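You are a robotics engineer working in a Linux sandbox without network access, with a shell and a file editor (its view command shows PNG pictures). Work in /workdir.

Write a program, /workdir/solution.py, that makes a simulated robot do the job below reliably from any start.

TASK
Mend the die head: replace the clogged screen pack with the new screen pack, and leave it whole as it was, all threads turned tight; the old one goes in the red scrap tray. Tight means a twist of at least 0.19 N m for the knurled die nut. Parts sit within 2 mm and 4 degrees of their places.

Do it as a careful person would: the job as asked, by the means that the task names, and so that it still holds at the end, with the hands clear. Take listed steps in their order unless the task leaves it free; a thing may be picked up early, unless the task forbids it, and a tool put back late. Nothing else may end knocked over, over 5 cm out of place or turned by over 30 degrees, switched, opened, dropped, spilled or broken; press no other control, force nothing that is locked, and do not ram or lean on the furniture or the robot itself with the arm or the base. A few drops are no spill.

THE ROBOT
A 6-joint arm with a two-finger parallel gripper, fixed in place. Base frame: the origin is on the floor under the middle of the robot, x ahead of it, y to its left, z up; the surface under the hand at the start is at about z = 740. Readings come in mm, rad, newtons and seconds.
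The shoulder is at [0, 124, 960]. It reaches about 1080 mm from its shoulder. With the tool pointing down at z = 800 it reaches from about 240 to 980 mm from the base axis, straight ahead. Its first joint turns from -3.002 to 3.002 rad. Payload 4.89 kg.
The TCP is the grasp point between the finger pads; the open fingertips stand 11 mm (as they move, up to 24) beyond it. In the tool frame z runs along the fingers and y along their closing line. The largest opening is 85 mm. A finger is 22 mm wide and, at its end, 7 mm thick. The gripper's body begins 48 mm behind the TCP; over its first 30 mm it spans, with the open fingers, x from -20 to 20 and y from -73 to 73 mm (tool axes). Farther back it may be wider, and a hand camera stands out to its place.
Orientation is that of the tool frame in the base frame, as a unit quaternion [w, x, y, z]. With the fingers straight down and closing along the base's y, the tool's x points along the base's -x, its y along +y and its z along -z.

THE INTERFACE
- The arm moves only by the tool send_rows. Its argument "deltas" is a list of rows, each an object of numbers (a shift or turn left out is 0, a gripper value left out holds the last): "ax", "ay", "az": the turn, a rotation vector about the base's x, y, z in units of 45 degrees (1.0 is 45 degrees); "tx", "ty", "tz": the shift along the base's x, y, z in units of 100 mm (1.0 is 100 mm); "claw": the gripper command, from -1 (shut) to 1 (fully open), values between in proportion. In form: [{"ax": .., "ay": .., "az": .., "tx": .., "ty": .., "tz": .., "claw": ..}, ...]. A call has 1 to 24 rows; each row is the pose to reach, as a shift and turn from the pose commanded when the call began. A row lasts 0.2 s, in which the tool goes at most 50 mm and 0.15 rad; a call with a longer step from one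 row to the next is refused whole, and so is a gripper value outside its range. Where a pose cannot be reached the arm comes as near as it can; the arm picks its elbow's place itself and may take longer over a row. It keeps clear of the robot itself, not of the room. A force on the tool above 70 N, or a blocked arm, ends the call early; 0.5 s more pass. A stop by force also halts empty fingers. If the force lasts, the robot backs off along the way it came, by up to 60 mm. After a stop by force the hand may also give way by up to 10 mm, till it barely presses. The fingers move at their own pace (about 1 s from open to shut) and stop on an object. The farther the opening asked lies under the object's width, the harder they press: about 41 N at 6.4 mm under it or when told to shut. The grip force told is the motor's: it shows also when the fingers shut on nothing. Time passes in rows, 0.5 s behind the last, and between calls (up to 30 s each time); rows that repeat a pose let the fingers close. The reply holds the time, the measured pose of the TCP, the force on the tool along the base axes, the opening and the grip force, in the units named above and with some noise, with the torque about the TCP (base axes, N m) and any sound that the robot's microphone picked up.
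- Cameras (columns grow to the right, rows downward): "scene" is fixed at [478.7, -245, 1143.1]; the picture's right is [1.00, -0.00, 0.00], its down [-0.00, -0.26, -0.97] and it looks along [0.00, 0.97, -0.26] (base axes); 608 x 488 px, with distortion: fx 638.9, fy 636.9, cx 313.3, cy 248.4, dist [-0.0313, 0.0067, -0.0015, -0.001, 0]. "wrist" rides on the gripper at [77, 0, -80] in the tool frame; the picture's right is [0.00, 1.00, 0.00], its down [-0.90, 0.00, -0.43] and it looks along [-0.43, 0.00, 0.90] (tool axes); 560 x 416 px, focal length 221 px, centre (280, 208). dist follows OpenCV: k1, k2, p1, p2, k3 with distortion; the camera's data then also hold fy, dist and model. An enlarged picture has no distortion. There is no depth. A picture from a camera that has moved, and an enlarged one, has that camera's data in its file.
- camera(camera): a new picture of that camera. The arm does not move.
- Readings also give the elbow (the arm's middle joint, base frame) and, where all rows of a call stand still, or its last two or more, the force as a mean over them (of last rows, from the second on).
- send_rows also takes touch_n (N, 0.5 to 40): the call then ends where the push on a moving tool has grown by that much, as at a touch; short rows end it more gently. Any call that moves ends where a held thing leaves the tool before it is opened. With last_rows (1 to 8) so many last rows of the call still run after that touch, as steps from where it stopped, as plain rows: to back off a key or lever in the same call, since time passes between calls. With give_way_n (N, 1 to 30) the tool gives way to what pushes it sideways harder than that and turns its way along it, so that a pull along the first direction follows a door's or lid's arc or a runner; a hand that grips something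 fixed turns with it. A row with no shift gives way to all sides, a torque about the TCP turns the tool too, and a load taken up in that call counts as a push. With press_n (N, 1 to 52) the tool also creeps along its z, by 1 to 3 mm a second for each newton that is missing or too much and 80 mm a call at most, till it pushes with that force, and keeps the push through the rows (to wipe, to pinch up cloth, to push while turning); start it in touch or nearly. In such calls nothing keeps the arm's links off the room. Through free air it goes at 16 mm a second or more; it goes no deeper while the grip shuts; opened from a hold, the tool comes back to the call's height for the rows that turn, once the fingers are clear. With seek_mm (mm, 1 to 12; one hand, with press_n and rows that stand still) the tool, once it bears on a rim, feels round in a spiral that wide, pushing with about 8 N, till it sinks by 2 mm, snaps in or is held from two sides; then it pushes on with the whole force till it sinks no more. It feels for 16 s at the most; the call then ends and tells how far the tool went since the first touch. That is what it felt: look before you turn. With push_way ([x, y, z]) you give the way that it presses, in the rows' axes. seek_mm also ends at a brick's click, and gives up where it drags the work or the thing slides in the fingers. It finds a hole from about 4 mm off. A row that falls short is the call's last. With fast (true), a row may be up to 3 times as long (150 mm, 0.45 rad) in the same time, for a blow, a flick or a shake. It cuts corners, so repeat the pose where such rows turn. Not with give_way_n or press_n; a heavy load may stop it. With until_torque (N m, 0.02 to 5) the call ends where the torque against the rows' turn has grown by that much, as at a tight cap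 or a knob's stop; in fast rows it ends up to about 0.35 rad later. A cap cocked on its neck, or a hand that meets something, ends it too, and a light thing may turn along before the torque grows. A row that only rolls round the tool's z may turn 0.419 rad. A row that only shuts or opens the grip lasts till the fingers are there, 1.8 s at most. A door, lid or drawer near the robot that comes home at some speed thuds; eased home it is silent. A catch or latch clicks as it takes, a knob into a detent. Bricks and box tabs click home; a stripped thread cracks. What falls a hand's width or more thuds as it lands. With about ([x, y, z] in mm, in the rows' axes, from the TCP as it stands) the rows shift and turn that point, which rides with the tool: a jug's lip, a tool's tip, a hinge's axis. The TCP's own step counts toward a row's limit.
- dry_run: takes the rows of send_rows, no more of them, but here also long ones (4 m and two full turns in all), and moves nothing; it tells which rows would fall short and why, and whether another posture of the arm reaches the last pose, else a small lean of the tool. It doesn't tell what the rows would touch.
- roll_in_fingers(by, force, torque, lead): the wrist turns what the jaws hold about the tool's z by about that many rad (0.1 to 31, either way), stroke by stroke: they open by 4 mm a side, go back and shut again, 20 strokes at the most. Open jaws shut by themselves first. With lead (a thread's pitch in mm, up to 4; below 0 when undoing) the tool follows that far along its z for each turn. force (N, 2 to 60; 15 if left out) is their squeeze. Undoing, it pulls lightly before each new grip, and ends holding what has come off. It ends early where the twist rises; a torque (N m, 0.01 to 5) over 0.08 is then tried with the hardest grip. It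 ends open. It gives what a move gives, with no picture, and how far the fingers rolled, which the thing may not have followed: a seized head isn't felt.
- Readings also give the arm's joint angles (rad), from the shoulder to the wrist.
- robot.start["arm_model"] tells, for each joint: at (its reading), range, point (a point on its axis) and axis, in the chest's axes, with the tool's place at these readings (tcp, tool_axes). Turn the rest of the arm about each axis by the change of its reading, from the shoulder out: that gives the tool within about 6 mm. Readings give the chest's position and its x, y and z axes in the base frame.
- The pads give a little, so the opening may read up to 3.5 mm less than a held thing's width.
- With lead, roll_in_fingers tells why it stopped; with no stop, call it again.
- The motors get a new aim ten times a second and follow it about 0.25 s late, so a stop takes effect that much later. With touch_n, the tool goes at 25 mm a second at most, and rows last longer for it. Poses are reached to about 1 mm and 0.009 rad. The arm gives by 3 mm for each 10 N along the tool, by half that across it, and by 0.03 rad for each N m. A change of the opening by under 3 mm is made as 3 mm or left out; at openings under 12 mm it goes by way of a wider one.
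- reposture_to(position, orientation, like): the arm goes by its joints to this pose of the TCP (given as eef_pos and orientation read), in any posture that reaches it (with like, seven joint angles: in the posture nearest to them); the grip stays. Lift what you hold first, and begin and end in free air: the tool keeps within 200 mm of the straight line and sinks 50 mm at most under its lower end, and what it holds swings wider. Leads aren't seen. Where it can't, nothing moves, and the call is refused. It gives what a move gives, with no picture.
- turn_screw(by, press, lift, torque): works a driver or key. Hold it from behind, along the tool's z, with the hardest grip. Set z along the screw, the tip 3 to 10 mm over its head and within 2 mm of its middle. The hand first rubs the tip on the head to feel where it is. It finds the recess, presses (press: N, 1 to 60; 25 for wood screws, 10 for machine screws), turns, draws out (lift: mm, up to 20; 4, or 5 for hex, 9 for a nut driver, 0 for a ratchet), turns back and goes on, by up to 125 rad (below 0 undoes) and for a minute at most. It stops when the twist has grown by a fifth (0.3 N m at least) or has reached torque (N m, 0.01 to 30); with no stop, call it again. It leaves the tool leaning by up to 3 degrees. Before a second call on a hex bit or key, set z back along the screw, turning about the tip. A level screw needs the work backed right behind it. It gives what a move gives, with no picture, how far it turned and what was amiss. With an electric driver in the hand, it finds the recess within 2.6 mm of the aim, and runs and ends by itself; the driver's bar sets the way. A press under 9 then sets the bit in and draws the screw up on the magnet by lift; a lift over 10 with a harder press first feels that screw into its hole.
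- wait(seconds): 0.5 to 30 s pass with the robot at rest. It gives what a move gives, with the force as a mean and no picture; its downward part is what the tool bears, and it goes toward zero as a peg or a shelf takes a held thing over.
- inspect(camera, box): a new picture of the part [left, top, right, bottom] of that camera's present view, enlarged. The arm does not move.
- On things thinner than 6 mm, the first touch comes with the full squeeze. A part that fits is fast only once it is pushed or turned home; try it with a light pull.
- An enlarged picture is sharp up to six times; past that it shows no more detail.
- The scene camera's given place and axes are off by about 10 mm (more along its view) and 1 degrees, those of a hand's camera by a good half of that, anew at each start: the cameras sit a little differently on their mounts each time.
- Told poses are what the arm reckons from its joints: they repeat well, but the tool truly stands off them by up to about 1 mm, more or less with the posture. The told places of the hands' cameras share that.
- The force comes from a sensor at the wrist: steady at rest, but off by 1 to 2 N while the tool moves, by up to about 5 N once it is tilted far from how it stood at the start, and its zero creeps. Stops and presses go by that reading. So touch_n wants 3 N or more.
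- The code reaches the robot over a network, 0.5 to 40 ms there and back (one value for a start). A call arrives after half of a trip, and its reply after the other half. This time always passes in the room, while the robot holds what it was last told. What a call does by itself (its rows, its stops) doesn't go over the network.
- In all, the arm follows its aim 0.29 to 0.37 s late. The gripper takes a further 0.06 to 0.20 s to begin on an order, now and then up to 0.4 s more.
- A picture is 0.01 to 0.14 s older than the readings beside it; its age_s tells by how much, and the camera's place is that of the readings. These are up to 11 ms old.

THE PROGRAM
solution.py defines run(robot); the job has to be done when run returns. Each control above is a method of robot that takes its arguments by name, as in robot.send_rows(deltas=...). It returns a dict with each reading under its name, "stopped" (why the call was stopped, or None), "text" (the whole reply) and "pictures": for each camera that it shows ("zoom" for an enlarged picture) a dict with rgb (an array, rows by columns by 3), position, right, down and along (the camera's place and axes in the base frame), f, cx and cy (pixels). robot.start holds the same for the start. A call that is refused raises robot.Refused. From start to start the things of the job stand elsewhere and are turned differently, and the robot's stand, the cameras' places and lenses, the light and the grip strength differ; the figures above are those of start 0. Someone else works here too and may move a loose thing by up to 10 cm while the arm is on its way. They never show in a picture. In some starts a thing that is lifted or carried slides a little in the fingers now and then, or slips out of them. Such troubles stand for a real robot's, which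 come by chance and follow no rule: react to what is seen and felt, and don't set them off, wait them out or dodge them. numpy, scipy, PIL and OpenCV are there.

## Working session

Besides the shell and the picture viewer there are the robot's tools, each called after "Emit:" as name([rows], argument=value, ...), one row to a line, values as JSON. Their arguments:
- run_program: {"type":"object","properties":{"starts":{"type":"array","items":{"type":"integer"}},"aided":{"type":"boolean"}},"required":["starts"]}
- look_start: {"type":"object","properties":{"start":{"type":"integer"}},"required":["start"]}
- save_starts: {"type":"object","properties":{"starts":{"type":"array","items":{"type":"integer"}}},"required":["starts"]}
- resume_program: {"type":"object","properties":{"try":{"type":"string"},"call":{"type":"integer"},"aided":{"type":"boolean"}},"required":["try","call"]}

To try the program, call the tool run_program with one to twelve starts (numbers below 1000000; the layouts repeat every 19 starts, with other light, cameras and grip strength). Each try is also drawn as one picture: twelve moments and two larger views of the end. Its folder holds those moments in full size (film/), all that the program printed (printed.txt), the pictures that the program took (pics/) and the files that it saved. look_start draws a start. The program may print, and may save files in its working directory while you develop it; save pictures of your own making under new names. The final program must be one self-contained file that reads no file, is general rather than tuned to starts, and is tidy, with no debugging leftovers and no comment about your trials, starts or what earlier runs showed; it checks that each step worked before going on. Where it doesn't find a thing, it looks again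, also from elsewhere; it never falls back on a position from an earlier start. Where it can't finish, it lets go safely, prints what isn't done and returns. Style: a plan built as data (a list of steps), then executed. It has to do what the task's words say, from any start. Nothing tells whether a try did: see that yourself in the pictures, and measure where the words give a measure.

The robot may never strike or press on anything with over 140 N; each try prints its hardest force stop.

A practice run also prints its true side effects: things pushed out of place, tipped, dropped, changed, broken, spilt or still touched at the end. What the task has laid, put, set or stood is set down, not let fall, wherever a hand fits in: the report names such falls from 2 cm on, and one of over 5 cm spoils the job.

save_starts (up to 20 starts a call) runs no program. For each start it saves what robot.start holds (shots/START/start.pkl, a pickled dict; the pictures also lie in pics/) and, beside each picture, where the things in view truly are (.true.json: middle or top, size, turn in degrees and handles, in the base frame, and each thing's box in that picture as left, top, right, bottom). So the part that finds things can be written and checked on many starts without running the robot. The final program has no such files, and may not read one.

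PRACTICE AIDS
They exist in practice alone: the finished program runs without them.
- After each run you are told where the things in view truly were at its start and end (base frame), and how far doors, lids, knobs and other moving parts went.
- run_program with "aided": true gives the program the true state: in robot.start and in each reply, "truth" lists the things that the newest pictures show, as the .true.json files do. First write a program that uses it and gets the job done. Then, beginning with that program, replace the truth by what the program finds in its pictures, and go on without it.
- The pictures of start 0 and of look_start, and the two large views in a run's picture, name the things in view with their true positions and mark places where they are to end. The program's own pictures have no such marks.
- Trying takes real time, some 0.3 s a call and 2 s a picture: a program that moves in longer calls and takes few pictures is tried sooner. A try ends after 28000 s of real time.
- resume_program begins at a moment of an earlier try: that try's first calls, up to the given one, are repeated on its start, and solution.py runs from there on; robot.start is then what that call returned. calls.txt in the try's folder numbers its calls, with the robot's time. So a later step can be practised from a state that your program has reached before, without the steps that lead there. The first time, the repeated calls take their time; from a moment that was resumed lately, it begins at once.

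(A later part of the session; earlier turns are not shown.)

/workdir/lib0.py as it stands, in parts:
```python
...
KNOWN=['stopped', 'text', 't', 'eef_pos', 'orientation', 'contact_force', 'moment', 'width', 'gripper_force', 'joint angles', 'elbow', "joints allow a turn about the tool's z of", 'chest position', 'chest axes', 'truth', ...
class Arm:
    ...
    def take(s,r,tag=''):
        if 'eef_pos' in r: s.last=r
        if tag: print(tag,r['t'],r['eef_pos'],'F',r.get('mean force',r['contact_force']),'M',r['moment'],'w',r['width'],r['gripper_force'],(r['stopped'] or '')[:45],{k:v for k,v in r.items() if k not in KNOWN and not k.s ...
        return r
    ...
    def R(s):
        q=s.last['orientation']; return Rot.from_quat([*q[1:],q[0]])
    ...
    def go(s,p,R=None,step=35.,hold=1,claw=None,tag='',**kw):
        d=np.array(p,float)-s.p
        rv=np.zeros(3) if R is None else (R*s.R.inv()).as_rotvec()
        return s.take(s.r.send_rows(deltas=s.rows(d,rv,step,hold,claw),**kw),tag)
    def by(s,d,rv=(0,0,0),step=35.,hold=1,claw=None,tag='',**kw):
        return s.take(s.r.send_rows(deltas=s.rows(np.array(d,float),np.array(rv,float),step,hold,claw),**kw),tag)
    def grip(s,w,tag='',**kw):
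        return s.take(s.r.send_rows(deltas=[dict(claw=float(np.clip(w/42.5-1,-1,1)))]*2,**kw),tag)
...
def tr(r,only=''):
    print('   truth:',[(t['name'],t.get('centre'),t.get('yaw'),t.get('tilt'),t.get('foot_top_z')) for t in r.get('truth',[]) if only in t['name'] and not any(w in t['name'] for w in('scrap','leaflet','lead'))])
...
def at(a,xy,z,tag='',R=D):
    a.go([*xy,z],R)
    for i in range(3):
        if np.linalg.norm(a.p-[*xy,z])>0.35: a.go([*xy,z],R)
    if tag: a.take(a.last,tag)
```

```bash
cd /workdir; cat runs/008_start0/printed.txt | cut -c1-420 | head -20;  tail -3 runs/008_start0/calls.txt
```

```text
grip 349.2 [584.0, 561.0, 814.6] F [0.04, 0.13, 0.63] M [-0.04, -0.02, 0.01] w 31.9 41.0  
set 361.0 [407.3, 651.6, 770.7] F [0.0, 1.0, 0.5] M [-0.16, 0.0, 0.02] w 31.9 40.3 stopped in row 11: the force on the tool chan 
open 362.4 [407.4, 651.6, 770.8] F [-0.17, 0.79, 0.18] M [-0.15, -0.04, 0.02] w 44.7 0.1  
   truth: [('clogged screen pack', [408.0, 652.0, 752.0], -45.0, 0, [744.0, 761.0])]
grip 372.2 [471.8, 507.3, 766.5] F [-0.67, 0.8, 0.45] M [-0.13, -0.11, 0.01] w 31.5 39.5  
set 383.7 [583.7, 561.2, 815.2] F [0.1, 0.2, 1.0] M [-0.01, -0.02, 0.02] w 31.5 39.4 stopped in row 10: the force on the tool chan 
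open 385.1 [583.7, 561.2, 815.1] F [0.09, 0.14, 0.85] M [-0.05, -0.02, 0.02] w 45.6 0.1  
   truth: [('new screen pack', [584.0, 562.0, 796.0], 120.0, 0, [788.0, 805.0])]
grip 392.3 [491.7, 596.1, 767.8] F [-0.15, -0.13, 3.39] M [0.02, -0.06, 0.02] w 31.9 38.9  
set 403.4 [584.5, 560.5, 827.6] F [-0.7, 0.9, 0.4] M [-0.11, -0.16, 0.01] w 31.9 39.4 stopped in row 10: the force on the tool chan 
open 405.2 [584.5, 560.5, 827.5] F [-0.49, 0.81, 0.41] M [-0.15, -0.04, 0.0] w 44.7 0.0  
   truth: [('breaker plate', [584.0, 561.0, 810.0], -46.0, 0, [800.0, 819.0])]
grip 414.8 [576.6, 440.3, 766.2] F [-0.88, 0.43, 0.32] M [-0.1, -0.13, 0.01] w 31.9 39.8  
set 423.2 [584.5, 561.1, 840.2] F [-0.2, 0.7, 0.7] M [-0.09, -0.05, 0.02] w 31.9 39.9 stopped in row 11: the force on the tool chan 
open 424.6 [584.5, 561.1, 840.2] F [-0.3, 0.44, 0.73] M [-0.06, -0.06, 0.01] w 45.1 0.0  
   truth: [('flow cone', [585.0, 561.0, 824.0], -45.0, 0, [814.0, 835.0])]
grip 433.8 [526.5, 477.0, 766.2] F [-0.76, 0.17, 0.22] M [-0.03, -0.2, 0.02] w 31.9 40.0  
set 445.3 [583.8, 561.4, 856.2] F [-0.2, 0.1, 0.4] M [0.0, -0.04, 0.03] w 31.9 40.2 stopped in row 11: the force on the tool chan 
open 446.7 [583.8, 561.4, 856.2] F [-0.24, -0.03, 0.4] M [0.02, -0.02, 0.02] w 45.1 0.0  
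   truth: [('brass die', [584.0, 562.0, 848.0], -45.0, 0, [830.0, 866.0])]
245 470.4 s send_rows
246 472.9 s send_rows
247 475.3 s send_rows
```

```bash
cd /workdir; cat > exp.py <<'E'
def run(robot):
    a=Arm(robot)
    h=np.array([584.,561.])
    def roll(ang,dz=0,step=0.14,tag='',**kw):
        n=int(np.ceil(abs(ang)/step))
        rows=[dict(az=ang*k/n/(np.pi/4),tz=dz*k/n/100) for k in range(1,n+1)]
        return a.take(robot.send_rows(deltas=rows,**kw),tag)
    a.grip(58); roll(np.pi/2,step=0.4)
    for i in range(12):
        a.grip(38,tag='grip')
        r=roll(-np.pi,-1.0,tag='turn',until_torque=0.15); tr(r,'nut')
        if r['stopped']:
            print(r['text'])
            a.take(robot.wait(seconds=0.5),'wait')
            for k in range(10):
                r=a.take(robot.send_rows(deltas=[dict(az=-0.015/(np.pi/4))]*3),'step');tr(r,'nut'); print(a.R.as_euler('zyx'))
                if abs(r['moment'][2])>0.7:break
            break
        a.grip(58); roll(np.pi,step=0.4,tag='back')
    tr(a.grip(58,tag='open'))
E
cat lib0.py exp.py > solution.py
```

```text
(no output)
```

Emit:
resume_program(try="008_start0", call=247, aided=true)

```text
start 0: the program ran to its end; ended at 578 s after 44 calls; force stops 0; side effects: none; picture: runs/009_start0/film.png
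truly, at the start (base frame, mm): new screen pack middle [472.0, 507.0, 748.0], turned 119.0 degrees; brass die middle [584.0, 561.0, 848.0], turned -45.0 degrees; knurled die nut middle [584.0, 561.0, 811.0], turned -45.0 degrees; die scrap top [408.0, 652.0, 744.0], turned -30.0 degrees
truly, at the end (base frame, mm): brass die middle [584.0, 561.0, 848.0], turned -45.0 degrees; knurled die nut middle [584.0, 561.0, 811.0], turned 11.0 degrees; clogged screen pack middle [408.0, 652.0, 752.0], turned -45.0 degrees; die scrap top [408.0, 652.0, 744.0], turned -30.0 degrees; die head leaflet middle [702.0, 685.0, 873.0], turned -43.0 degrees; red scrap tray middle [408.0, 652.0, 755.0], turned -30.0 degrees
, 837.9] F [0.32, 0.98, -0.03] M [-0.12, 0.01, -0.17] w 45.1 40.2  
step 565.6 [584.9, 561.3, 837.9] F [0.11, 0.67, -0.23] M [-0.13, -0.03, 0.23] w 45.1 40.8  
   truth: [('knurled die nut', [584.0, 561.0, 811.0], 19.0, 0, [774.0, 848.0])]
[-2.69  0.   -3.14]
step 566.8 [584.9, 561.3, 837.9] F [-0.6, 0.41, -0.08] M [-0.1, -0.11, 0.23] w 45.1 40.7  
   truth: [('knurled die nut', [584.0, 561.0, 811.0], 18.0, 0, [774.0, 848.0])]
[-2.67  0.   -3.14]
step 568.0 [584.9, 561.3, 837.9] F [-0.73, -0.15, -0.51] M [-0.01, -0.12, 0.24] w 45.1 40.2  
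   truth: [('knurled die nut', [584.0, 561.0, 811.0], 18.0, 0, [774.0, 848.0])]
[-2.66  0.   -3.14]
step 569.2 [584.9, 561.3, 837.9] F [-0.39, -0.03, 0.27] M [-0.04, -0.07, 0.24] w 45.1 40.1  
   truth: [('knurled die nut', [584.0, 561.0, 811.0], 16.0, 0, [774.0, 848.0])]
[-2.64  0.   -3.14]
step 570.5 [584.9, 561.3, 837.9] F [-1.02, -0.12, -0.13] M [0.0, -0.17, 0.26] w 45.1 40.3  
   truth: [('knurled die nut', [584.0, 561.0, 811.0], 16.0, 0, [774.0, 848.0])]
[-2.63  0.   -3.14]
step 571.6 [584.8, 561.3, 837.9] F [-0.34, 0.19, -0.28] M [-0.07, -0.08, 0.28] w 45.1 40.6  
   truth: [('knurled die nut', [584.0, 561.0, 811.0], 15.0, 0, [774.0, 848.0])]
[-2.61  0.   -3.14]
step 572.9 [584.8, 561.3, 837.9] F [-0.17, 0.17, 0.44] M [-0.06, -0.07, 0.29] w 45.1 40.8  
   truth: [('knurled die nut', [584.0, 561.0, 811.0], 14.0, 0, [774.0, 848.0])]
[-2.59  0.   -3.14]
step 574.1 [584.8, 561.3, 837.9] F [0.35, 0.11, -0.41] M [-0.05, 0.03, 0.3] w 45.1 40.1  
   truth: [('knurled die nut', [584.0, 561.0, 811.0], 13.0, 0, [774.0, 848.0])]
[-2.58  0.   -3.14]
step 575.3 [584.8, 561.3, 837.9] F [-1.06, 0.0, -0.02] M [-0.03, -0.17, 0.32] w 45.1 40.1  
   truth: [('knurled die nut', [584.0, 561.0, 811.0], 12.0, 0, [774.0, 848.0])]
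[-2.57  0.   -3.14]
step 576.5 [584.8, 561.3, 837.9] F [-0.57, 0.21, 0.25] M [-0.01, -0.11, 0.32] w 45.1 40.4  
   truth: [('knurled die nut', [584.0, 561.0, 811.0], 11.0, 0, [774.0, 848.0])]
[-2.55  0.   -3.14]
open 577.7 [584.9, 561.3, 837.9] F [-0.61, 0.41, 0.25] M [-0.05, -0.09, 0.02] w 58.0 0.0  
   truth: [('new screen pack', [584.0, 562.0, 796.0], 119.0, 0, [788.0, 805.0]), ('breaker plate', [584.0, 561.0, 810.0], -50.0, 0, [800.0, 819.0]), ('flow cone', [584.0, 561.0, 824.0], -45.0, 0, [814.0, 835.0]), ('brass die', [584.0, 561.0, 848.0], -45.0, 0, [830.0, 866.0]), ('knurled die nut', [584.0, 561.0, 811.0], 11.0, 0, [774.0, 848.0]), ('clogged screen pack', [408.0, 652.0, 752.0], -45.0, 0, [744.0, 761.0])]
```

```bash
cd /workdir; cat runs/009_start0/printed.txt | cut -c1-200 | head -40
```

```text
grip 481.9 [584.4, 561.5, 845.4] F [0.21, 2.55, 0.09] M [-0.1, -0.12, 0.02] w 46.0 40.6  
turn 487.1 [584.6, 561.4, 844.3] F [3.7, 1.1, 0.6] M [-0.13, 0.05, 0.06] w 45.6 39.8  
   truth: [('knurled die nut', [584.0, 561.0, 818.0], -177.0, 0, [781.0, 855.0])]
back 490.7 [584.1, 561.3, 844.7] F [-0.3, 0.0, -0.1] M [-0.01, -0.07, -0.01] w 58.4 0.0  
grip 492.9 [584.6, 561.5, 844.8] F [0.55, 2.53, 0.01] M [-0.06, -0.06, 0.04] w 45.6 40.8  
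turn 498.1 [584.8, 561.4, 843.6] F [2.6, 1.7, 0.2] M [-0.13, -0.14, 0.04] w 45.6 39.7  
   truth: [('knurled die nut', [584.0, 561.0, 817.0], 1.0, 0, [780.0, 854.0])]
back 501.7 [583.9, 561.2, 843.2] F [-0.8, 0.7, 0.4] M [-0.12, -0.13, 0.01] w 58.4 0.0  
grip 503.6 [584.3, 561.6, 843.4] F [0.22, 2.43, 0.53] M [0.1, -0.2, 0.02] w 45.6 40.3  
turn 508.9 [584.9, 561.2, 842.5] F [3.4, 1.6, 0.4] M [-0.13, 0.01, 0.05] w 45.6 40.4  
   truth: [('knurled die nut', [584.0, 561.0, 816.0], -179.0, 0, [779.0, 853.0])]
back 512.6 [584.2, 561.1, 842.3] F [-0.2, -0.3, 0.2] M [0.03, -0.04, 0.01] w 58.0 0.1  
grip 514.5 [584.7, 561.4, 842.4] F [1.92, 1.13, 0.36] M [-0.04, 0.01, 0.01] w 45.1 40.2  
turn 519.8 [584.7, 561.3, 841.4] F [2.8, 1.8, 0.2] M [-0.18, -0.15, 0.05] w 45.1 41.0  
   truth: [('knurled die nut', [584.0, 561.0, 815.0], 1.0, 0, [778.0, 852.0])]
back 523.4 [584.1, 561.5, 841.1] F [-0.2, -0.4, 0.3] M [0.04, -0.04, 0.0] w 58.0 0.0  
grip 525.5 [584.4, 561.6, 841.4] F [0.39, 2.11, 0.25] M [-0.06, -0.08, -0.01] w 45.6 40.3  
turn 530.8 [584.9, 561.0, 840.3] F [2.4, 1.3, 0.0] M [-0.06, -0.17, 0.04] w 45.1 40.8  
   truth: [('knurled die nut', [584.0, 561.0, 814.0], -179.0, 0, [777.0, 851.0])]
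back 534.2 [584.5, 561.4, 840.2] F [-0.1, 0.2, -0.3] M [-0.05, -0.05, 0.02] w 58.0 0.0  
grip 536.4 [584.6, 561.5, 840.6] F [1.87, 0.87, 0.02] M [0.01, -0.04, 0.03] w 45.1 40.7  
turn 541.6 [584.6, 561.2, 839.5] F [3.1, 1.5, -0.3] M [-0.11, -0.1, 0.05] w 45.1 40.7  
   truth: [('knurled die nut', [584.0, 561.0, 813.0], 1.0, 0, [776.0, 850.0])]
back 545.2 [584.3, 561.1, 839.6] F [0.1, 0.0, 0.3] M [-0.02, -0.01, 0.01] w 58.0 0.1  
grip 547.2 [584.6, 561.5, 839.7] F [2.55, 3.05, -0.11] M [-0.11, 0.01, 0.02] w 45.1 40.5  
turn 552.5 [584.9, 561.2, 838.6] F [3.8, 1.9, 0.5] M [-0.13, -0.05, 0.06] w 45.1 40.3  
   truth: [('knurled die nut', [584.0, 561.0, 812.0], -179.0, 0, [775.0, 849.0])]
back 556.5 [584.0, 561.4, 838.6] F [-0.8, 0.4, -0.1] M [-0.09, -0.14, 0.02] w 58.0 0.1  
grip 558.5 [584.5, 561.8, 838.8] F [0.32, 2.56, 1.14] M [-0.1, -0.09, 0.01] w 45.6 40.5  
turn 563.4 [584.9, 561.3, 837.9] F [0.8, 0.9, 0.0] M [-0.1, -0.02, -0.21] w 45.1 40.5 stopped in row 23: the torque grew by the amo 
   truth: [('knurled die nut', [584.0, 561.0, 811.0], 19.0, 0, [774.0, 848.0])]
t: 563.4
eef_pos: [584.9, 561.3, 837.9]
orientation: [-0.001, 0.225, 0.974, 0.002]
contact_force: [0.8, 0.9, 0.0]
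moment: [-0.1, -0.02, -0.21]
width: 45.1
gripper_force: 40.5
joint angles: [0.642, 0.803, 0.0, 1.232, 2.037, 1.569, 1.098]
elbow: [300.2, 189.0, 1254.9]
```

```bash
cd /workdir; tail -3 runs/009_start0/calls.txt; cat > exp.py <<'E'
def run(robot):
    a=Arm(robot)
    for k in range(30):
        r=a.take(robot.send_rows(deltas=[dict(az=-0.06/(np.pi/4))]*3));print(r['mean force'],r['moment'],[t['yaw'] for t in r['truth'] if 'nut' in t['name']],round(a.R.as_euler('zyx',degrees=True)[0],1),{k:v for k,v in r.items() if k not in KNOWN})
    a.grip(58,tag='open')
E
cat lib0.py exp.py > solution.py
```

```text
289 575.3 s send_rows
290 576.5 s send_rows
291 577.7 s send_rows
```

Emit:
resume_program(try="009_start0", call=290, aided=true)

```text
start 0: the program ran to its end; ended at 614 s after 31 calls; force stops 0; side effects: none; picture: runs/010_start0/film.png
truly, at the start (base frame, mm): new screen pack middle [472.0, 507.0, 748.0], turned 119.0 degrees; brass die middle [584.0, 561.0, 848.0], turned -45.0 degrees; knurled die nut middle [584.0, 561.0, 811.0], turned -45.0 degrees; die scrap top [408.0, 652.0, 744.0], turned -30.0 degrees
truly, at the end (base frame, mm): brass die middle [584.0, 561.0, 848.0], turned -45.0 degrees; knurled die nut middle [584.0, 561.0, 811.0], turned 4.0 degrees; clogged screen pack middle [408.0, 652.0, 752.0], turned -45.0 degrees; die scrap top [408.0, 652.0, 744.0], turned -30.0 degrees; die head leaflet middle [702.0, 685.0, 873.0], turned -43.0 degrees; red scrap tray middle [408.0, 652.0, 755.0], turned -30.0 degrees
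[-0.46, 0.12, -0.35] [-0.04, -0.06, 0.34] [8.0] -142.7 {}
[-0.33, 0.48, 0.03] [-0.11, -0.02, 0.35] [5.0] -139.3 {}
[0.9, -0.44, 0.17] [-0.06, 0.02, 0.95] [4.0] -136.9 {}
[-2.09, 2.16, 0.5] [-0.06, -0.02, 0.83] [4.0] -133.3 {}
[-0.81, -0.53, -0.14] [0.02, -0.12, 0.7] [4.0] -129.4 {}
[-1.47, 2.3, 0.14] [-0.1, -0.05, 0.53] [4.0] -126.0 {}
[-1.44, -1.52, -0.07] [-0.16, -0.2, 0.41] [4.0] -122.0 {}
[-1.6, 2.87, 0.02] [-0.1, -0.01, 0.34] [4.0] -118.7 {}
[-0.39, -1.13, 0.2] [-0.11, -0.16, 0.13] [4.0] -115.0 {}
[-1.06, 0.2, 0.07] [-0.01, -0.18, 0.01] [4.0] -111.1 {}
[-0.49, 0.75, 0.72] [-0.18, -0.13, 0.44] [4.0] -108.6 {}
[-0.69, 1.25, -0.43] [-0.1, -0.17, 0.95] [4.0] -106.0 {}
[-0.59, 0.54, -0.09] [-0.12, -0.16, 0.79] [4.0] -102.2 {}
[-0.37, 0.61, 0.13] [-0.13, -0.09, 0.64] [4.0] -98.4 {}
[0.18, 2.99, -0.04] [0.01, -0.13, 0.48] [4.0] -94.9 {}
[-1.02, -1.9, 0.81] [0.0, -0.19, 0.38] [4.0] -91.1 {}
[-0.48, 3.05, 0.2] [-0.15, -0.11, 0.23] [4.0] -87.7 {}
[-1.8, -2.08, 0.76] [-0.05, -0.21, 0.12] [4.0] -83.9 {}
[-0.26, 1.98, 0.53] [0.1, -0.13, 0.04] [4.0] -80.5 {}
[-0.63, 0.35, 0.4] [-0.09, -0.03, 0.72] [4.0] -78.0 {}
[-0.23, 0.38, -0.18] [-0.05, -0.1, 0.92] [4.0] -74.9 {}
[-1.04, 0.23, 0.01] [-0.09, -0.15, 0.78] [4.0] -71.2 {}
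[-0.22, 0.81, 0.46] [-0.14, -0.04, 0.61] [4.0] -67.6 {}
[-0.5, 0.75, -0.12] [-0.08, -0.11, 0.47] [4.0] -63.8 {}
[-0.39, 0.36, 0.45] [-0.06, -0.1, 0.35] [4.0] -60.1 {}
[0.57, 2.15, -0.3] [0.03, -0.17, 0.21] [4.0] -56.7 {}
[-0.8, 0.78, -0.03] [-0.1, -0.11, -0.02] [4.0] -52.7 {}
[-0.89, 2.52, -0.03] [-0.05, -0.21, -0.02] [4.0] -49.2 {}
[-0.47, 0.23, 0.46] [-0.1, -0.08, 1.0] [4.0] -47.4 {}
[-0.05, 0.61, 1.09] [-0.06, -0.1, 0.94] [4.0] -44.0 {}
open 613.7 [585.2, 561.7, 838.3] F [-0.71, 0.57, 0.2] M [-0.12, -0.12, 0.01] w 58.0 0.0
```

```bash
cd /workdir; cat > exp.py <<'E'
def run(robot):
    a=Arm(robot)
    known={}
    held=[None]
    orig=a.take
    def take(r,tag=''):
        orig(r,tag)
        for t in r.get('truth',[]):
            c=np.array(t.get('centre',t.get('top')))
            if t['name']!=held[0] and t['name'] in known and 'lea' not in t['name'] and np.linalg.norm(c-known[t['name']][0])>3: print('MOVED',r.get('t'),t['name'],known[t['name']][0],c,t.get('tilt'))
            known[t['name']]=(c,t)
        ex={k:v for k,v in r.items() if k not in KNOWN and 'force on the tool changed' not in str(v)}
        if ex and not tag: print('EXTRA',r.get('t'),ex)
        if held[0] and held[0] in known and 'eef_pos' in r:
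            d=a.R.inv().apply(known[held[0]][0]-a.p)
            if len(held)==1: held.append(d)
            if np.linalg.norm(d-held[1])>1.8 or known[held[0]][1]['tilt']>1:
                print('INHAND',r['t'],held[0],a.p,d,'was',held[1],'tilt',known[held[0]][1]['tilt'],'w',r['width'],r['gripper_force']); held[1]=d
        return r
    a.take=take
    take(robot.start)
    h=known['brass die'][0][:2].copy()
    def roll(ang,dz=0,step=0.41,tag='',**kw):
        n=int(np.ceil(abs(ang)/step))
        rows=[dict(az=ang*k/n/(np.pi/4),tz=dz*k/n/100) for k in range(1,n+1)]
        return a.take(robot.send_rows(deltas=rows,**kw),tag)
    a.go([*a.p[:2],1080]);a.go([*(h-60*U),1080],D);a.go([*h,920],D)
    at(a,h,835)
    a.grip(58);roll(-np.pi/2)
    for i in range(9):
        a.grip(38)
        if i==0:
            for k in range(4): a.take(robot.send_rows(deltas=[dict(az=0.02/(np.pi/4))]*3),'break')
        roll(np.pi-0.08*(i==0),tag='undo' if i in(0,1,8) else '')
        a.grip(56);roll(-np.pi)
    roll(np.pi/2); at(a,h,843)
    spots=[]
    def spot():
        obs=[(known['new screen pack'][0][:2],70),(known['die scrap'][0][:2],140),(h,110)]+[(s,75) for s in spots]
        c=[h+u*U+v*V for u in range(-130,0,10) for v in range(-170,170,10)]
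        c=[p for p in c if all(np.linalg.norm(p-o)>r for o,r in obs)]
        p=min(c,key=lambda p:np.linalg.norm(p-h)); spots.append(p); return p
    def carry(name,dst,z1,zc=880,w=32,off=26.3):
      for k in range(2):
        a.grip(w+16)
        src=known[name][0][:2]
        a.go([*src,zc],D)
        src=known[name][0][:2]; z0=known[name][1]['foot_top_z'][0]
        if np.linalg.norm(src-h)<3: src=h
        if known[name][1]['tilt']>10 or z0<700: raise SystemExit
        at(a,src,z0+off)
        a.grip(w-8)
        held[:]=[name]
        a.by([0,0,8],step=2,hold=0)
        a.go([*src,zc],D,step=20)
        if a.last['width']>w-3: a.go([*dst,zc],D)
        if a.last['width']>w-3: at(a,dst,z1+off+(7 if w==32 or z1<760 else 92))
        if a.last['width']>w-3:
          for j in range(5):
            r=a.by([0,0,-22],step=1 if w==32 else 2,hold=0,touch_n=5 if w==32 else 8)
            if r['stopped']:break
        held[:]=[None]
        if a.last['width']<w-3:
            print('LOST',name,known[name]); a.take(robot.wait(seconds=2)); print('LOST',name,known[name]);robot.camera(camera='wrist');robot.camera(camera='scene')
            a.go([*a.p[:2],zc],D)
            continue
        tr(a.grip(w+12),name)
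        if not (w>40 and z1>760): a.go([*dst,zc],D)
        return
    try:
        carry('knurled die nut',spot(),740,940,46,61)
        for n in ('brass die','flow cone','breaker plate'): carry(n,spot(),740,900)
        carry('clogged screen pack',known['die scrap'][0][:2],744)
        for n,z in (('new screen pack',788),('breaker plate',800),('flow cone',814),('brass die',830)): carry(n,h,z,900)
        carry('knurled die nut',h,782,940,46,61)
    except SystemExit:
        print('GAVE UP')
E
cat lib0.py exp.py > solution.py
```

```text
(no output)
```

Emit:
run_program(starts=[1,2,3,4,5,6], aided=true)

```text
start 1: the program crashed; ended at 136 s after 84 calls; force stops 0; side effects: none; picture: runs/011_start1/film.png
truly, at the start (base frame, mm): new screen pack middle [621.0, 477.0, 748.0], turned 150.0 degrees; brass die middle [549.0, 667.0, 848.0], turned -45.0 degrees; knurled die nut middle [549.0, 667.0, 811.0], turned -45.0 degrees; die scrap top [384.0, 770.0, 744.0], turned -45.0 degrees
truly, at the end (base frame, mm): new screen pack middle [621.0, 477.0, 748.0], turned 150.0 degrees; breaker plate middle [549.0, 667.0, 809.0], turned -45.0 degrees; flow cone middle [549.0, 667.0, 824.0], turned -45.0 degrees; brass die middle [621.0, 582.0, 758.0], turned -45.0 degrees; knurled die nut middle [478.0, 582.0, 777.0], turned 120.0 degrees; clogged screen pack middle [549.0, 667.0, 796.0], turned -45.0 degrees; die scrap top [384.0, 770.0, 744.0], turned -45.0 degrees; die head leaflet middle [691.0, 768.0, 873.0], turned -48.0 degrees; red scrap tray middle [384.0, 770.0, 755.0], turned -45.0 degrees
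EXTRA 0.0 {'arm_model': {'at': [1.25332, -0.00559, 0.0, 1.69367, 1.68704, 1.5708, 1.25192], 'range': [[-2.96706, 2.96706], [-1.65806, 1.95477], [0.0, 0.0], [0.03491, 2.86234], [-1.15192, 4.76475], [-2.96706, 2.96706], [-3.05433, 3.05433]], 'point': [[60.0, 0.0, 0.0], [-71.1, 43.1, 0.0], [-71.1, 43.1, 0.0], [52.6, -0.1, 425.0], [174.2, 369.8, 379.1], [53.5, 409.4, 379.1], [84.7, 504.3, 279.0]], 'axis': [[0.0, 0.0, 1.0], [-0.95, 0.3122, 0.0], [0.0, 0.0, 0.0], [-0.95, 0.3122, 0.0], [0.95, -0.3122, 0.0], [-0.3122, -0.95, 0.001], [-0.0002, -0.001, -1.0]], 'slides': [False, False, False, False, False, False, False], 'tcp': [84.7, 504.2, 137.0], 'tool_axes': [[-1.0, -0.0014, 0.0002], [-0.0014, 1.0, -0.001], [-0.0002, -0.001, -1.0]]}}
break 13.3 [549.3, 667.0, 835.3] F [-0.05, -0.12, 0.67] M [0.02, -0.03, -0.31] w 46.9 25.8  
break 14.6 [549.3, 667.0, 835.3] F [0.32, -0.34, 0.9] M [0.04, 0.06, -0.3] w 46.9 25.6  
break 15.8 [549.3, 667.0, 835.3] F [0.23, -0.55, 0.5] M [0.05, 0.02, -0.25] w 46.9 25.6  
break 17.0 [549.0, 667.3, 835.4] F [-0.47, 0.93, 0.53] M [-0.06, 0.06, -0.26] w 46.9 25.4  
undo 19.2 [548.6, 667.6, 836.3] F [-0.5, 2.6, 3.2] M [0.04, 0.04, -0.04] w 45.1 22.1  
undo 26.7 [548.4, 667.5, 836.1] F [-0.1, 3.1, 2.5] M [0.0, 0.04, -0.06] w 45.1 24.1  
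undo 80.3 [549.4, 666.8, 835.3] F [0.3, 0.1, 0.6] M [-0.01, 0.02, 0.0] w 45.5 24.0  
   truth: [('knurled die nut', [478.0, 582.0, 777.0], 120.0, 0, [740.0, 814.0])]
   truth: [('brass die', [621.0, 582.0, 758.0], -45.0, 0, [740.0, 776.0])]
Traceback (most recent call last):
  File "solution.py", line 126, in run
    for n in ('brass die','flow cone','breaker plate'): carry(n,spot(),740,900)
                                                        ~~~~~^^^^^^^^^^^^^^^^^^
  File "solution.py", line 100, in carry
    src=known[name][0][:2]
        ~~~~~^^^^^^
KeyError: 'flow cone'

start 2: the program crashed; ended at 139 s after 81 calls; force stops 0; side effects: none; picture: runs/011_start2/film.png
truly, at the start (base frame, mm): new screen pack middle [688.0, 587.0, 748.0], turned -77.0 degrees; brass die middle [620.0, 667.0, 848.0], turned -45.0 degrees; knurled die nut middle [620.0, 667.0, 811.0], turned -45.0 degrees; die scrap top [473.0, 733.0, 744.0], turned -31.0 degrees
truly, at the end (base frame, mm): new screen pack middle [688.0, 587.0, 748.0], turned -77.0 degrees; breaker plate middle [620.0, 667.0, 809.0], turned -45.0 degrees; flow cone middle [620.0, 667.0, 824.0], turned -45.0 degrees; brass die middle [621.0, 554.0, 758.0], turned -45.0 degrees; knurled die nut middle [549.0, 583.0, 777.0], turned 140.0 degrees; clogged screen pack middle [620.0, 667.0, 796.0], turned -45.0 degrees; die scrap top [473.0, 733.0, 744.0], turned -31.0 degrees; die head leaflet middle [769.0, 757.0, 873.0], turned -46.0 degrees; red scrap tray middle [473.0, 733.0, 755.0], turned -31.0 degrees
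EXTRA 0.0 {'arm_model': {'at': [1.16885, -0.13334, 0.0, 1.98514, 1.85127, 1.5708, 1.16867], 'range': [[-2.96706, 2.96706], [-1.65806, 1.95477], [0.0, 0.0], [0.03491, 2.86234], [-1.15192, 4.76475], [-2.96706, 2.96706], [-3.05433, 3.05433]], 'point': [[60.0, 0.0, 0.0], [-67.0, 54.0, 0.0], [-67.0, 54.0, 0.0], [31.5, -49.3, 421.2], [178.8, 297.4, 312.5], [61.9, 347.0, 312.5], [101.0, 439.0, 212.4]], 'axis': [[0.0, 0.0, 1.0], [-0.9203, 0.3912, 0.0], [0.0, 0.0, 0.0], [-0.9203, 0.3912, 0.0], [0.9203, -0.3912, 0.0], [-0.3912, -0.9203, 0.0006], [-0.0003, -0.0006, -1.0]], 'slides': [False, False, False, False, False, False, False], 'tcp': [100.9, 438.9, 70.4], 'tool_axes': [[-1.0, -0.0001, 0.0003], [-0.0001, 1.0, -0.0006], [-0.0003, -0.0006, -1.0]]}}
break 14.8 [620.2, 666.7, 834.8] F [1.14, 1.47, 0.2] M [-0.17, 0.19, -0.33] w 46.8 28.9  
break 16.1 [620.2, 666.8, 834.8] F [0.76, -0.14, 0.91] M [0.13, 0.05, -0.35] w 46.8 29.1  
break 17.4 [620.2, 666.8, 834.8] F [0.23, -0.68, 0.33] M [0.15, 0.02, -0.34] w 46.8 29.3  
break 18.7 [620.2, 666.8, 834.8] F [-0.06, -0.7, -0.06] M [0.12, -0.01, -0.32] w 46.8 28.9  
undo 21.0 [619.0, 667.9, 835.9] F [-2.2, 1.1, -0.5] M [0.07, -0.04, -0.04] w 46.8 28.9  
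undo 28.6 [619.3, 667.7, 836.1] F [-1.1, 2.3, 2.7] M [0.06, 0.05, -0.05] w 46.8 30.9  
undo 82.8 [619.9, 667.0, 835.2] F [1.1, -1.3, -0.5] M [0.17, 0.12, -0.01] w 46.8 31.3  
   truth: [('knurled die nut', [549.0, 582.0, 777.0], 137.0, 0, [740.0, 814.0])]
   truth: [('brass die', [621.0, 554.0, 758.0], -45.0, 0, [740.0, 776.0])]
Traceback (most recent call last):
  File "solution.py", line 126, in run
    for n in ('brass die','flow cone','breaker plate'): carry(n,spot(),740,900)
                                                        ~~~~~^^^^^^^^^^^^^^^^^^
  File "solution.py", line 100, in carry
    src=known[name][0][:2]
        ~~~~~^^^^^^
KeyError: 'flow cone'

start 3: the program crashed; ended at 93 s after 54 calls; force stops 0; side effects: none; picture: runs/011_start3/film.png
truly, at the start (base frame, mm): new screen pack middle [553.0, 706.0, 748.0], turned 125.0 degrees; brass die middle [655.0, 632.0, 848.0], turned -45.0 degrees; knurled die nut middle [655.0, 632.0, 811.0], turned -45.0 degrees
truly, at the end (base frame, mm): new screen pack middle [553.0, 706.0, 748.0], turned 125.0 degrees; brass die middle [655.0, 632.0, 848.0], turned -45.0 degrees; knurled die nut middle [655.0, 632.0, 819.0], turned 134.0 degrees; die scrap top [468.0, 769.0, 744.0], turned -59.0 degrees; die head leaflet middle [794.0, 761.0, 873.0], turned -42.0 degrees; red scrap tray middle [468.0, 769.0, 755.0], turned -59.0 degrees
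EXTRA 0.0 {'arm_model': {'at': [1.10078, 0.05184, 0.0, 1.64515, 1.69489, 1.57115, 1.10095], 'range': [[-2.96706, 2.96706], [-1.65806, 1.95477], [0.0, 0.0], [0.03491, 2.86234], [-1.15192, 4.76475], [-2.96706, 2.96706], [-3.05433, 3.05433]], 'point': [[60.0, 0.0, 0.0], [-63.0, 62.5, 0.0], [-63.0, 62.5, 0.0], [63.7, 22.8, 424.4], [239.9, 369.5, 375.1], [126.6, 427.1, 375.1], [171.9, 516.0, 274.8]], 'axis': [[0.0, 0.0, 1.0], [-0.8916, 0.4529, 0.0], [0.0, 0.0, 0.0], [-0.8916, 0.4529, 0.0], [0.8916, -0.4529, 0.0], [-0.4529, -0.8916, 0.0022], [-0.0008, -0.0021, -1.0]], 'slides': [False, False, False, False, False, False, False], 'tcp': [171.7, 515.7, 132.8], 'tool_axes': [[-1.0, 0.0002, 0.0008], [0.0002, 1.0, -0.0021], [-0.0008, -0.0021, -1.0]]}}
break 16.7 [654.7, 631.2, 835.3] F [-4.23, -5.02, 0.19] M [0.04, -0.03, -0.31] w 46.9 31.8  
break 17.9 [654.3, 631.5, 835.3] F [-3.06, -2.61, 0.58] M [-0.08, 0.13, -0.35] w 46.9 32.1  
break 19.1 [654.3, 631.5, 835.3] F [-3.4, -1.96, 0.43] M [-0.03, 0.0, -0.34] w 46.9 31.9  
break 20.4 [654.3, 631.4, 835.3] F [-3.72, -2.06, 0.58] M [-0.01, -0.03, -0.35] w 46.9 32.5  
undo 22.6 [655.5, 630.4, 836.6] F [-1.0, -5.5, 1.8] M [-0.09, -0.04, -0.05] w 46.9 32.0  
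undo 30.2 [655.2, 630.7, 836.7] F [-1.0, -6.4, 1.9] M [0.02, -0.04, -0.04] w 46.9 34.4  
undo 83.3 [655.4, 631.3, 835.2] F [-0.7, -2.7, -0.1] M [-0.14, 0.03, -0.02] w 46.9 34.3  
Traceback (most recent call last):
  File "solution.py", line 125, in run
    carry('knurled die nut',spot(),740,940,46,61)
                            ~~~~^^
  File "solution.py", line 93, in spot
    obs=[(known['new screen pack'][0][:2],70),(known['die scrap'][0][:2],140),(h,110)]+[(s,75) for s in spots]
                                               ~~~~~^^^^^^^^^^^^^
KeyError: 'die scrap'

start 4: the program crashed; ended at 135 s after 84 calls; force stops 0; side effects: none; picture: runs/011_start4/film.png
truly, at the start (base frame, mm): new screen pack middle [728.0, 494.0, 748.0], turned 27.0 degrees; brass die middle [690.0, 596.0, 848.0], turned -45.0 degrees; knurled die nut middle [690.0, 596.0, 811.0], turned -45.0 degrees; die scrap top [549.0, 685.0, 744.0], turned -74.0 degrees
truly, at the end (base frame, mm): new screen pack middle [728.0, 494.0, 748.0], turned 27.0 degrees; breaker plate middle [690.0, 596.0, 809.0], turned -45.0 degrees; flow cone middle [690.0, 597.0, 824.0], turned -45.0 degrees; brass die middle [662.0, 470.0, 758.0], turned -45.0 degrees; knurled die nut middle [605.0, 527.0, 777.0], turned 136.0 degrees; clogged screen pack middle [690.0, 596.0, 796.0], turned -45.0 degrees; die scrap top [549.0, 685.0, 744.0], turned -74.0 degrees; red scrap tray middle [549.0, 685.0, 755.0], turned -74.0 degrees; die head leaflet middle [843.0, 708.0, 873.0], turned -47.0 degrees
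EXTRA 0.0 {'arm_model': {'at': [0.51435, -0.09721, 0.0, 1.78669, 1.68861, 1.57062, 0.51522], 'range': [[-2.96706, 2.96706], [-1.65806, 1.95477], [0.0, 0.0], [0.03491, 2.86234], [-1.15192, 4.76475], [-2.96706, 2.96706], [-3.05433, 3.05433]], 'point': [[60.0, 0.0, 0.0], [-7.9, 120.1, 0.0], [-7.9, 120.1, 0.0], [20.7, -14.2, 423.0], [359.5, 177.3, 376.6], [297.1, 287.9, 376.6], [384.0, 337.0, 276.5]], 'axis': [[0.0, 0.0, 1.0], [-0.492, 0.8706, 0.0], [0.0, 0.0, 0.0], [-0.492, 0.8706, 0.0], [0.492, -0.8706, 0.0], [-0.8706, -0.492, 0.0009], [-0.0009, -0.0004, -1.0]], 'slides': [False, False, False, False, False, False, False], 'tcp': [383.9, 337.0, 134.4], 'tool_axes': [[-1.0, 0.0009, 0.0009], [0.0009, 1.0, -0.0004], [-0.0009, -0.0004, -1.0]]}}
break 16.4 [690.1, 596.3, 835.7] F [0.49, 0.8, 0.26] M [-0.08, 0.0, -0.34] w 46.9 34.0  
break 17.6 [690.1, 596.3, 835.7] F [0.12, 0.4, 0.02] M [-0.03, -0.02, -0.35] w 46.9 34.0  
break 18.8 [690.1, 596.3, 835.7] F [0.01, 0.21, -0.13] M [-0.05, 0.02, -0.33] w 46.9 33.5  
break 20.1 [690.1, 596.3, 835.7] F [0.44, 0.47, -0.01] M [-0.04, 0.04, -0.33] w 46.9 34.1  
undo 22.3 [691.2, 595.6, 836.9] F [2.1, -1.2, 1.2] M [-0.21, 0.08, -0.05] w 46.9 33.3  
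undo 29.9 [691.2, 595.6, 836.4] F [1.3, -2.0, 0.3] M [-0.15, 0.01, -0.03] w 46.9 32.6  
undo 81.7 [690.3, 596.2, 835.5] F [1.2, -0.6, -0.6] M [0.04, 0.04, 0.0] w 46.9 32.9  
   truth: [('knurled die nut', [606.0, 527.0, 777.0], 136.0, 0, [740.0, 814.0])]
   truth: [('brass die', [662.0, 470.0, 758.0], -45.0, 0, [740.0, 776.0])]
Traceback (most recent call last):
  File "solution.py", line 126, in run
    for n in ('brass die','flow cone','breaker plate'): carry(n,spot(),740,900)
                                                        ~~~~~^^^^^^^^^^^^^^^^^^
  File "solution.py", line 100, in carry
    src=known[name][0][:2]
        ~~~~~^^^^^^
KeyError: 'flow cone'

start 5: the program crashed; ended at 142 s after 86 calls; force stops 0; side effects: none; picture: runs/011_start5/film.png
truly, at the start (base frame, mm): new screen pack middle [518.0, 652.0, 748.0], turned 0.0 degrees; brass die middle [620.0, 596.0, 848.0], turned -45.0 degrees; knurled die nut middle [620.0, 596.0, 811.0], turned -45.0 degrees; die scrap top [452.0, 742.0, 744.0], turned -43.0 degrees
truly, at the end (base frame, mm): new screen pack middle [518.0, 652.0, 748.0], turned 0.0 degrees; breaker plate middle [620.0, 596.0, 809.0], turned -45.0 degrees; flow cone middle [619.0, 597.0, 824.0], turned -45.0 degrees; brass die middle [690.0, 512.0, 758.0], turned -45.0 degrees; knurled die nut middle [535.0, 526.0, 777.0], turned 121.0 degrees; clogged screen pack middle [620.0, 596.0, 796.0], turned -45.0 degrees; die head leaflet middle [766.0, 705.0, 873.0], turned -48.0 degrees; red scrap tray middle [452.0, 742.0, 755.0], turned -43.0 degrees
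EXTRA 0.0 {'arm_model': {'at': [0.14172, -0.15149, 0.0, 1.79647, 1.64672, 1.57272, 0.14329], 'range': [[-2.96706, 2.96706], [-1.65806, 1.95477], [0.0, 0.0], [0.03491, 2.86234], [-1.15192, 4.76475], [-2.96706, 2.96706], [-3.05433, 3.05433]], 'point': [[60.0, 0.0, 0.0], [40.5, 136.6, 0.0], [40.5, 136.6, 0.0], [-4.5, -2.1, 420.1], [382.5, 53.1, 391.1], [364.6, 178.8, 391.1], [463.8, 192.7, 291.2]], 'axis': [[0.0, 0.0, 1.0], [-0.1412, 0.99, 0.0], [0.0, 0.0, 0.0], [-0.1412, 0.99, 0.0], [0.1412, -0.99, 0.0], [-0.99, -0.1412, -0.0017], [0.0019, -0.0017, -1.0]], 'slides': [False, False, False, False, False, False, False], 'tcp': [464.1, 192.5, 149.2], 'tool_axes': [[-1.0, 0.0017, -0.0019], [0.0017, 1.0, -0.0017], [0.0019, -0.0017, -1.0]]}}
break 15.9 [620.2, 596.2, 835.3] F [-0.59, -0.41, 0.17] M [0.04, -0.07, -0.3] w 46.8 20.1  
break 17.2 [620.3, 596.2, 835.4] F [-0.23, -0.61, 0.41] M [0.11, -0.01, -0.28] w 46.8 20.1  
break 18.4 [620.3, 596.2, 835.4] F [-0.23, -0.28, 0.22] M [0.04, -0.03, -0.28] w 46.8 19.6  
break 19.6 [620.3, 596.2, 835.4] F [-0.39, -0.19, 0.09] M [-0.03, -0.04, -0.25] w 46.8 19.6  
undo 21.9 [620.7, 595.9, 836.5] F [-0.6, -0.3, 2.5] M [0.02, -0.03, -0.03] w 45.2 20.8  
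undo 29.8 [620.5, 595.3, 836.0] F [3.3, -2.2, 2.5] M [0.02, 0.08, -0.05] w 45.6 23.8  
undo 87.2 [620.7, 595.8, 835.2] F [0.9, -2.1, 0.2] M [-0.01, -0.15, 0.02] w 45.6 23.4  
   truth: [('knurled die nut', [535.0, 526.0, 777.0], 121.0, 0, [740.0, 814.0])]
   truth: [('brass die', [690.0, 512.0, 758.0], -45.0, 0, [740.0, 776.0])]
Traceback (most recent call last):
  File "solution.py", line 126, in run
    for n in ('brass die','flow cone','breaker plate'): carry(n,spot(),740,900)
                                                        ~~~~~^^^^^^^^^^^^^^^^^^
  File "solution.py", line 100, in carry
    src=known[name][0][:2]
        ~~~~~^^^^^^
KeyError: 'flow cone'

start 6: the program crashed; ended at 132 s after 79 calls; force stops 0; side effects: none; picture: runs/011_start6/film.png
truly, at the start (base frame, mm): new screen pack middle [591.0, 489.0, 748.0], turned 60.0 degrees; brass die middle [620.0, 596.0, 848.0], turned -45.0 degrees; knurled die nut middle [620.0, 596.0, 811.0], turned -45.0 degrees; die scrap top [468.0, 651.0, 744.0], turned -29.0 degrees
truly, at the end (base frame, mm): new screen pack middle [591.0, 489.0, 748.0], turned 60.0 degrees; breaker plate middle [620.0, 596.0, 809.0], turned -45.0 degrees; flow cone middle [620.0, 596.0, 824.0], turned -45.0 degrees; brass die middle [521.0, 512.0, 758.0], turned -45.0 degrees; knurled die nut middle [690.0, 511.0, 777.0], turned 136.0 degrees; clogged screen pack middle [620.0, 596.0, 796.0], turned -45.0 degrees; die scrap top [468.0, 651.0, 744.0], turned -29.0 degrees; red scrap tray middle [468.0, 651.0, 755.0], turned -29.0 degrees; die head leaflet middle [758.0, 703.0, 873.0], turned -42.0 degrees
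EXTRA 0.0 {'arm_model': {'at': [0.95801, -0.04468, 0.0, 1.67115, 1.62665, 1.57115, 0.95888], 'range': [[-2.96706, 2.96706], [-1.65806, 1.95477], [0.0, 0.0], [0.03491, 2.86234], [-1.15192, 4.76475], [-2.96706, 2.96706], [-3.05433, 3.05433]], 'point': [[60.0, 0.0, 0.0], [-52.9, 79.4, 0.0], [-52.9, 79.4, 0.0], [43.4, -11.5, 424.6], [268.5, 308.7, 402.8], [164.6, 381.7, 402.8], [222.2, 463.6, 302.8]], 'axis': [[0.0, 0.0, 1.0], [-0.818, 0.5752, 0.0], [0.0, 0.0, 0.0], [-0.818, 0.5752, 0.0], [0.818, -0.5752, 0.0], [-0.5752, -0.818, -0.0002], [0.0003, 0.0, -1.0]], 'slides': [False, False, False, False, False, False, False], 'tcp': [222.2, 463.6, 160.7], 'tool_axes': [[-1.0, 0.0008, -0.0003], [0.0008, 1.0, 0.0], [0.0003, 0.0, -1.0]]}}
break 14.6 [619.9, 596.0, 835.4] F [-0.75, 0.19, 0.11] M [-0.02, -0.05, -0.36] w 46.7 35.7  
break 15.9 [619.9, 596.0, 835.4] F [0.5, 0.5, 0.36] M [-0.07, 0.09, -0.33] w 46.7 34.8  
break 17.1 [619.9, 596.0, 835.4] F [-0.02, 0.52, 0.57] M [-0.04, -0.01, -0.34] w 46.7 35.8  
break 18.4 [619.8, 596.0, 835.4] F [0.42, 0.38, 0.61] M [-0.02, 0.09, -0.35] w 46.7 35.7  
undo 20.8 [620.3, 596.0, 836.5] F [0.8, 0.6, 2.1] M [-0.09, 0.09, -0.05] w 46.7 35.6  
undo 28.2 [620.3, 595.7, 836.7] F [3.1, -1.3, 2.5] M [-0.04, 0.06, -0.06] w 46.7 38.5  
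undo 81.2 [620.1, 595.9, 835.5] F [2.7, -0.3, 0.1] M [0.01, -0.06, -0.04] w 46.7 38.8  
   truth: [('knurled die nut', [690.0, 511.0, 777.0], 136.0, 0, [740.0, 814.0])]
   truth: [('brass die', [521.0, 512.0, 758.0], -45.0, 0, [740.0, 776.0])]
Traceback (most recent call last):
  File "solution.py", line 126, in run
    for n in ('brass die','flow cone','breaker plate'): carry(n,spot(),740,900)
                                                        ~~~~~^^^^^^^^^^^^^^^^^^
  File "solution.py", line 100, in carry
    src=known[name][0][:2]
        ~~~~~^^^^^^
KeyError: 'flow cone'
```

```bash
cd /workdir; python3 - <<'E'
s=open('exp.py').read()
s=s.replace("def run(robot):\n","def run(robot):\n    import sys; sys.stdout=open('log.txt','w',buffering=1)\n")
s=s.replace("if ex and not tag:","if ex and not tag and 'arm_model' not in ex:")
s=s.replace("a.go([*(h-60*U),1080],D);","a.go([*(h-60*U),1080],D);take(robot.camera(camera='wrist'));")
s=s.replace("""        a.grip(w+16)
""","""        a.grip(w+16)
        take(robot.camera(camera='scene'));take(robot.camera(camera='wrist'))
""").replace("""        a.go([*src,zc],D)
        src=known""","""        a.go([*src,zc],D);take(robot.camera(camera='wrist'))
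        src=known""")
s=s.replace("        if i==0:\n            for k in range(4): a.take(robot.send_rows(deltas=[dict(az=0.02/(np.pi/4))]*3),'break')\n","").replace("tag='undo' if i in(0,1,8) else ''","tag=''").replace("-0.08*(i==0)","")
s=s.replace("robot.camera(camera='wrist');robot.camera(camera='scene')\n","take(robot.camera(camera='wrist'));take(robot.camera(camera='scene'))\n")
s=s.replace("tr(a.grip(w+12),name)","a.grip(w+12)")
open('exp.py','w').write(s)
E
cat lib0.py exp.py > solution.py
```

```text
(no output)
```

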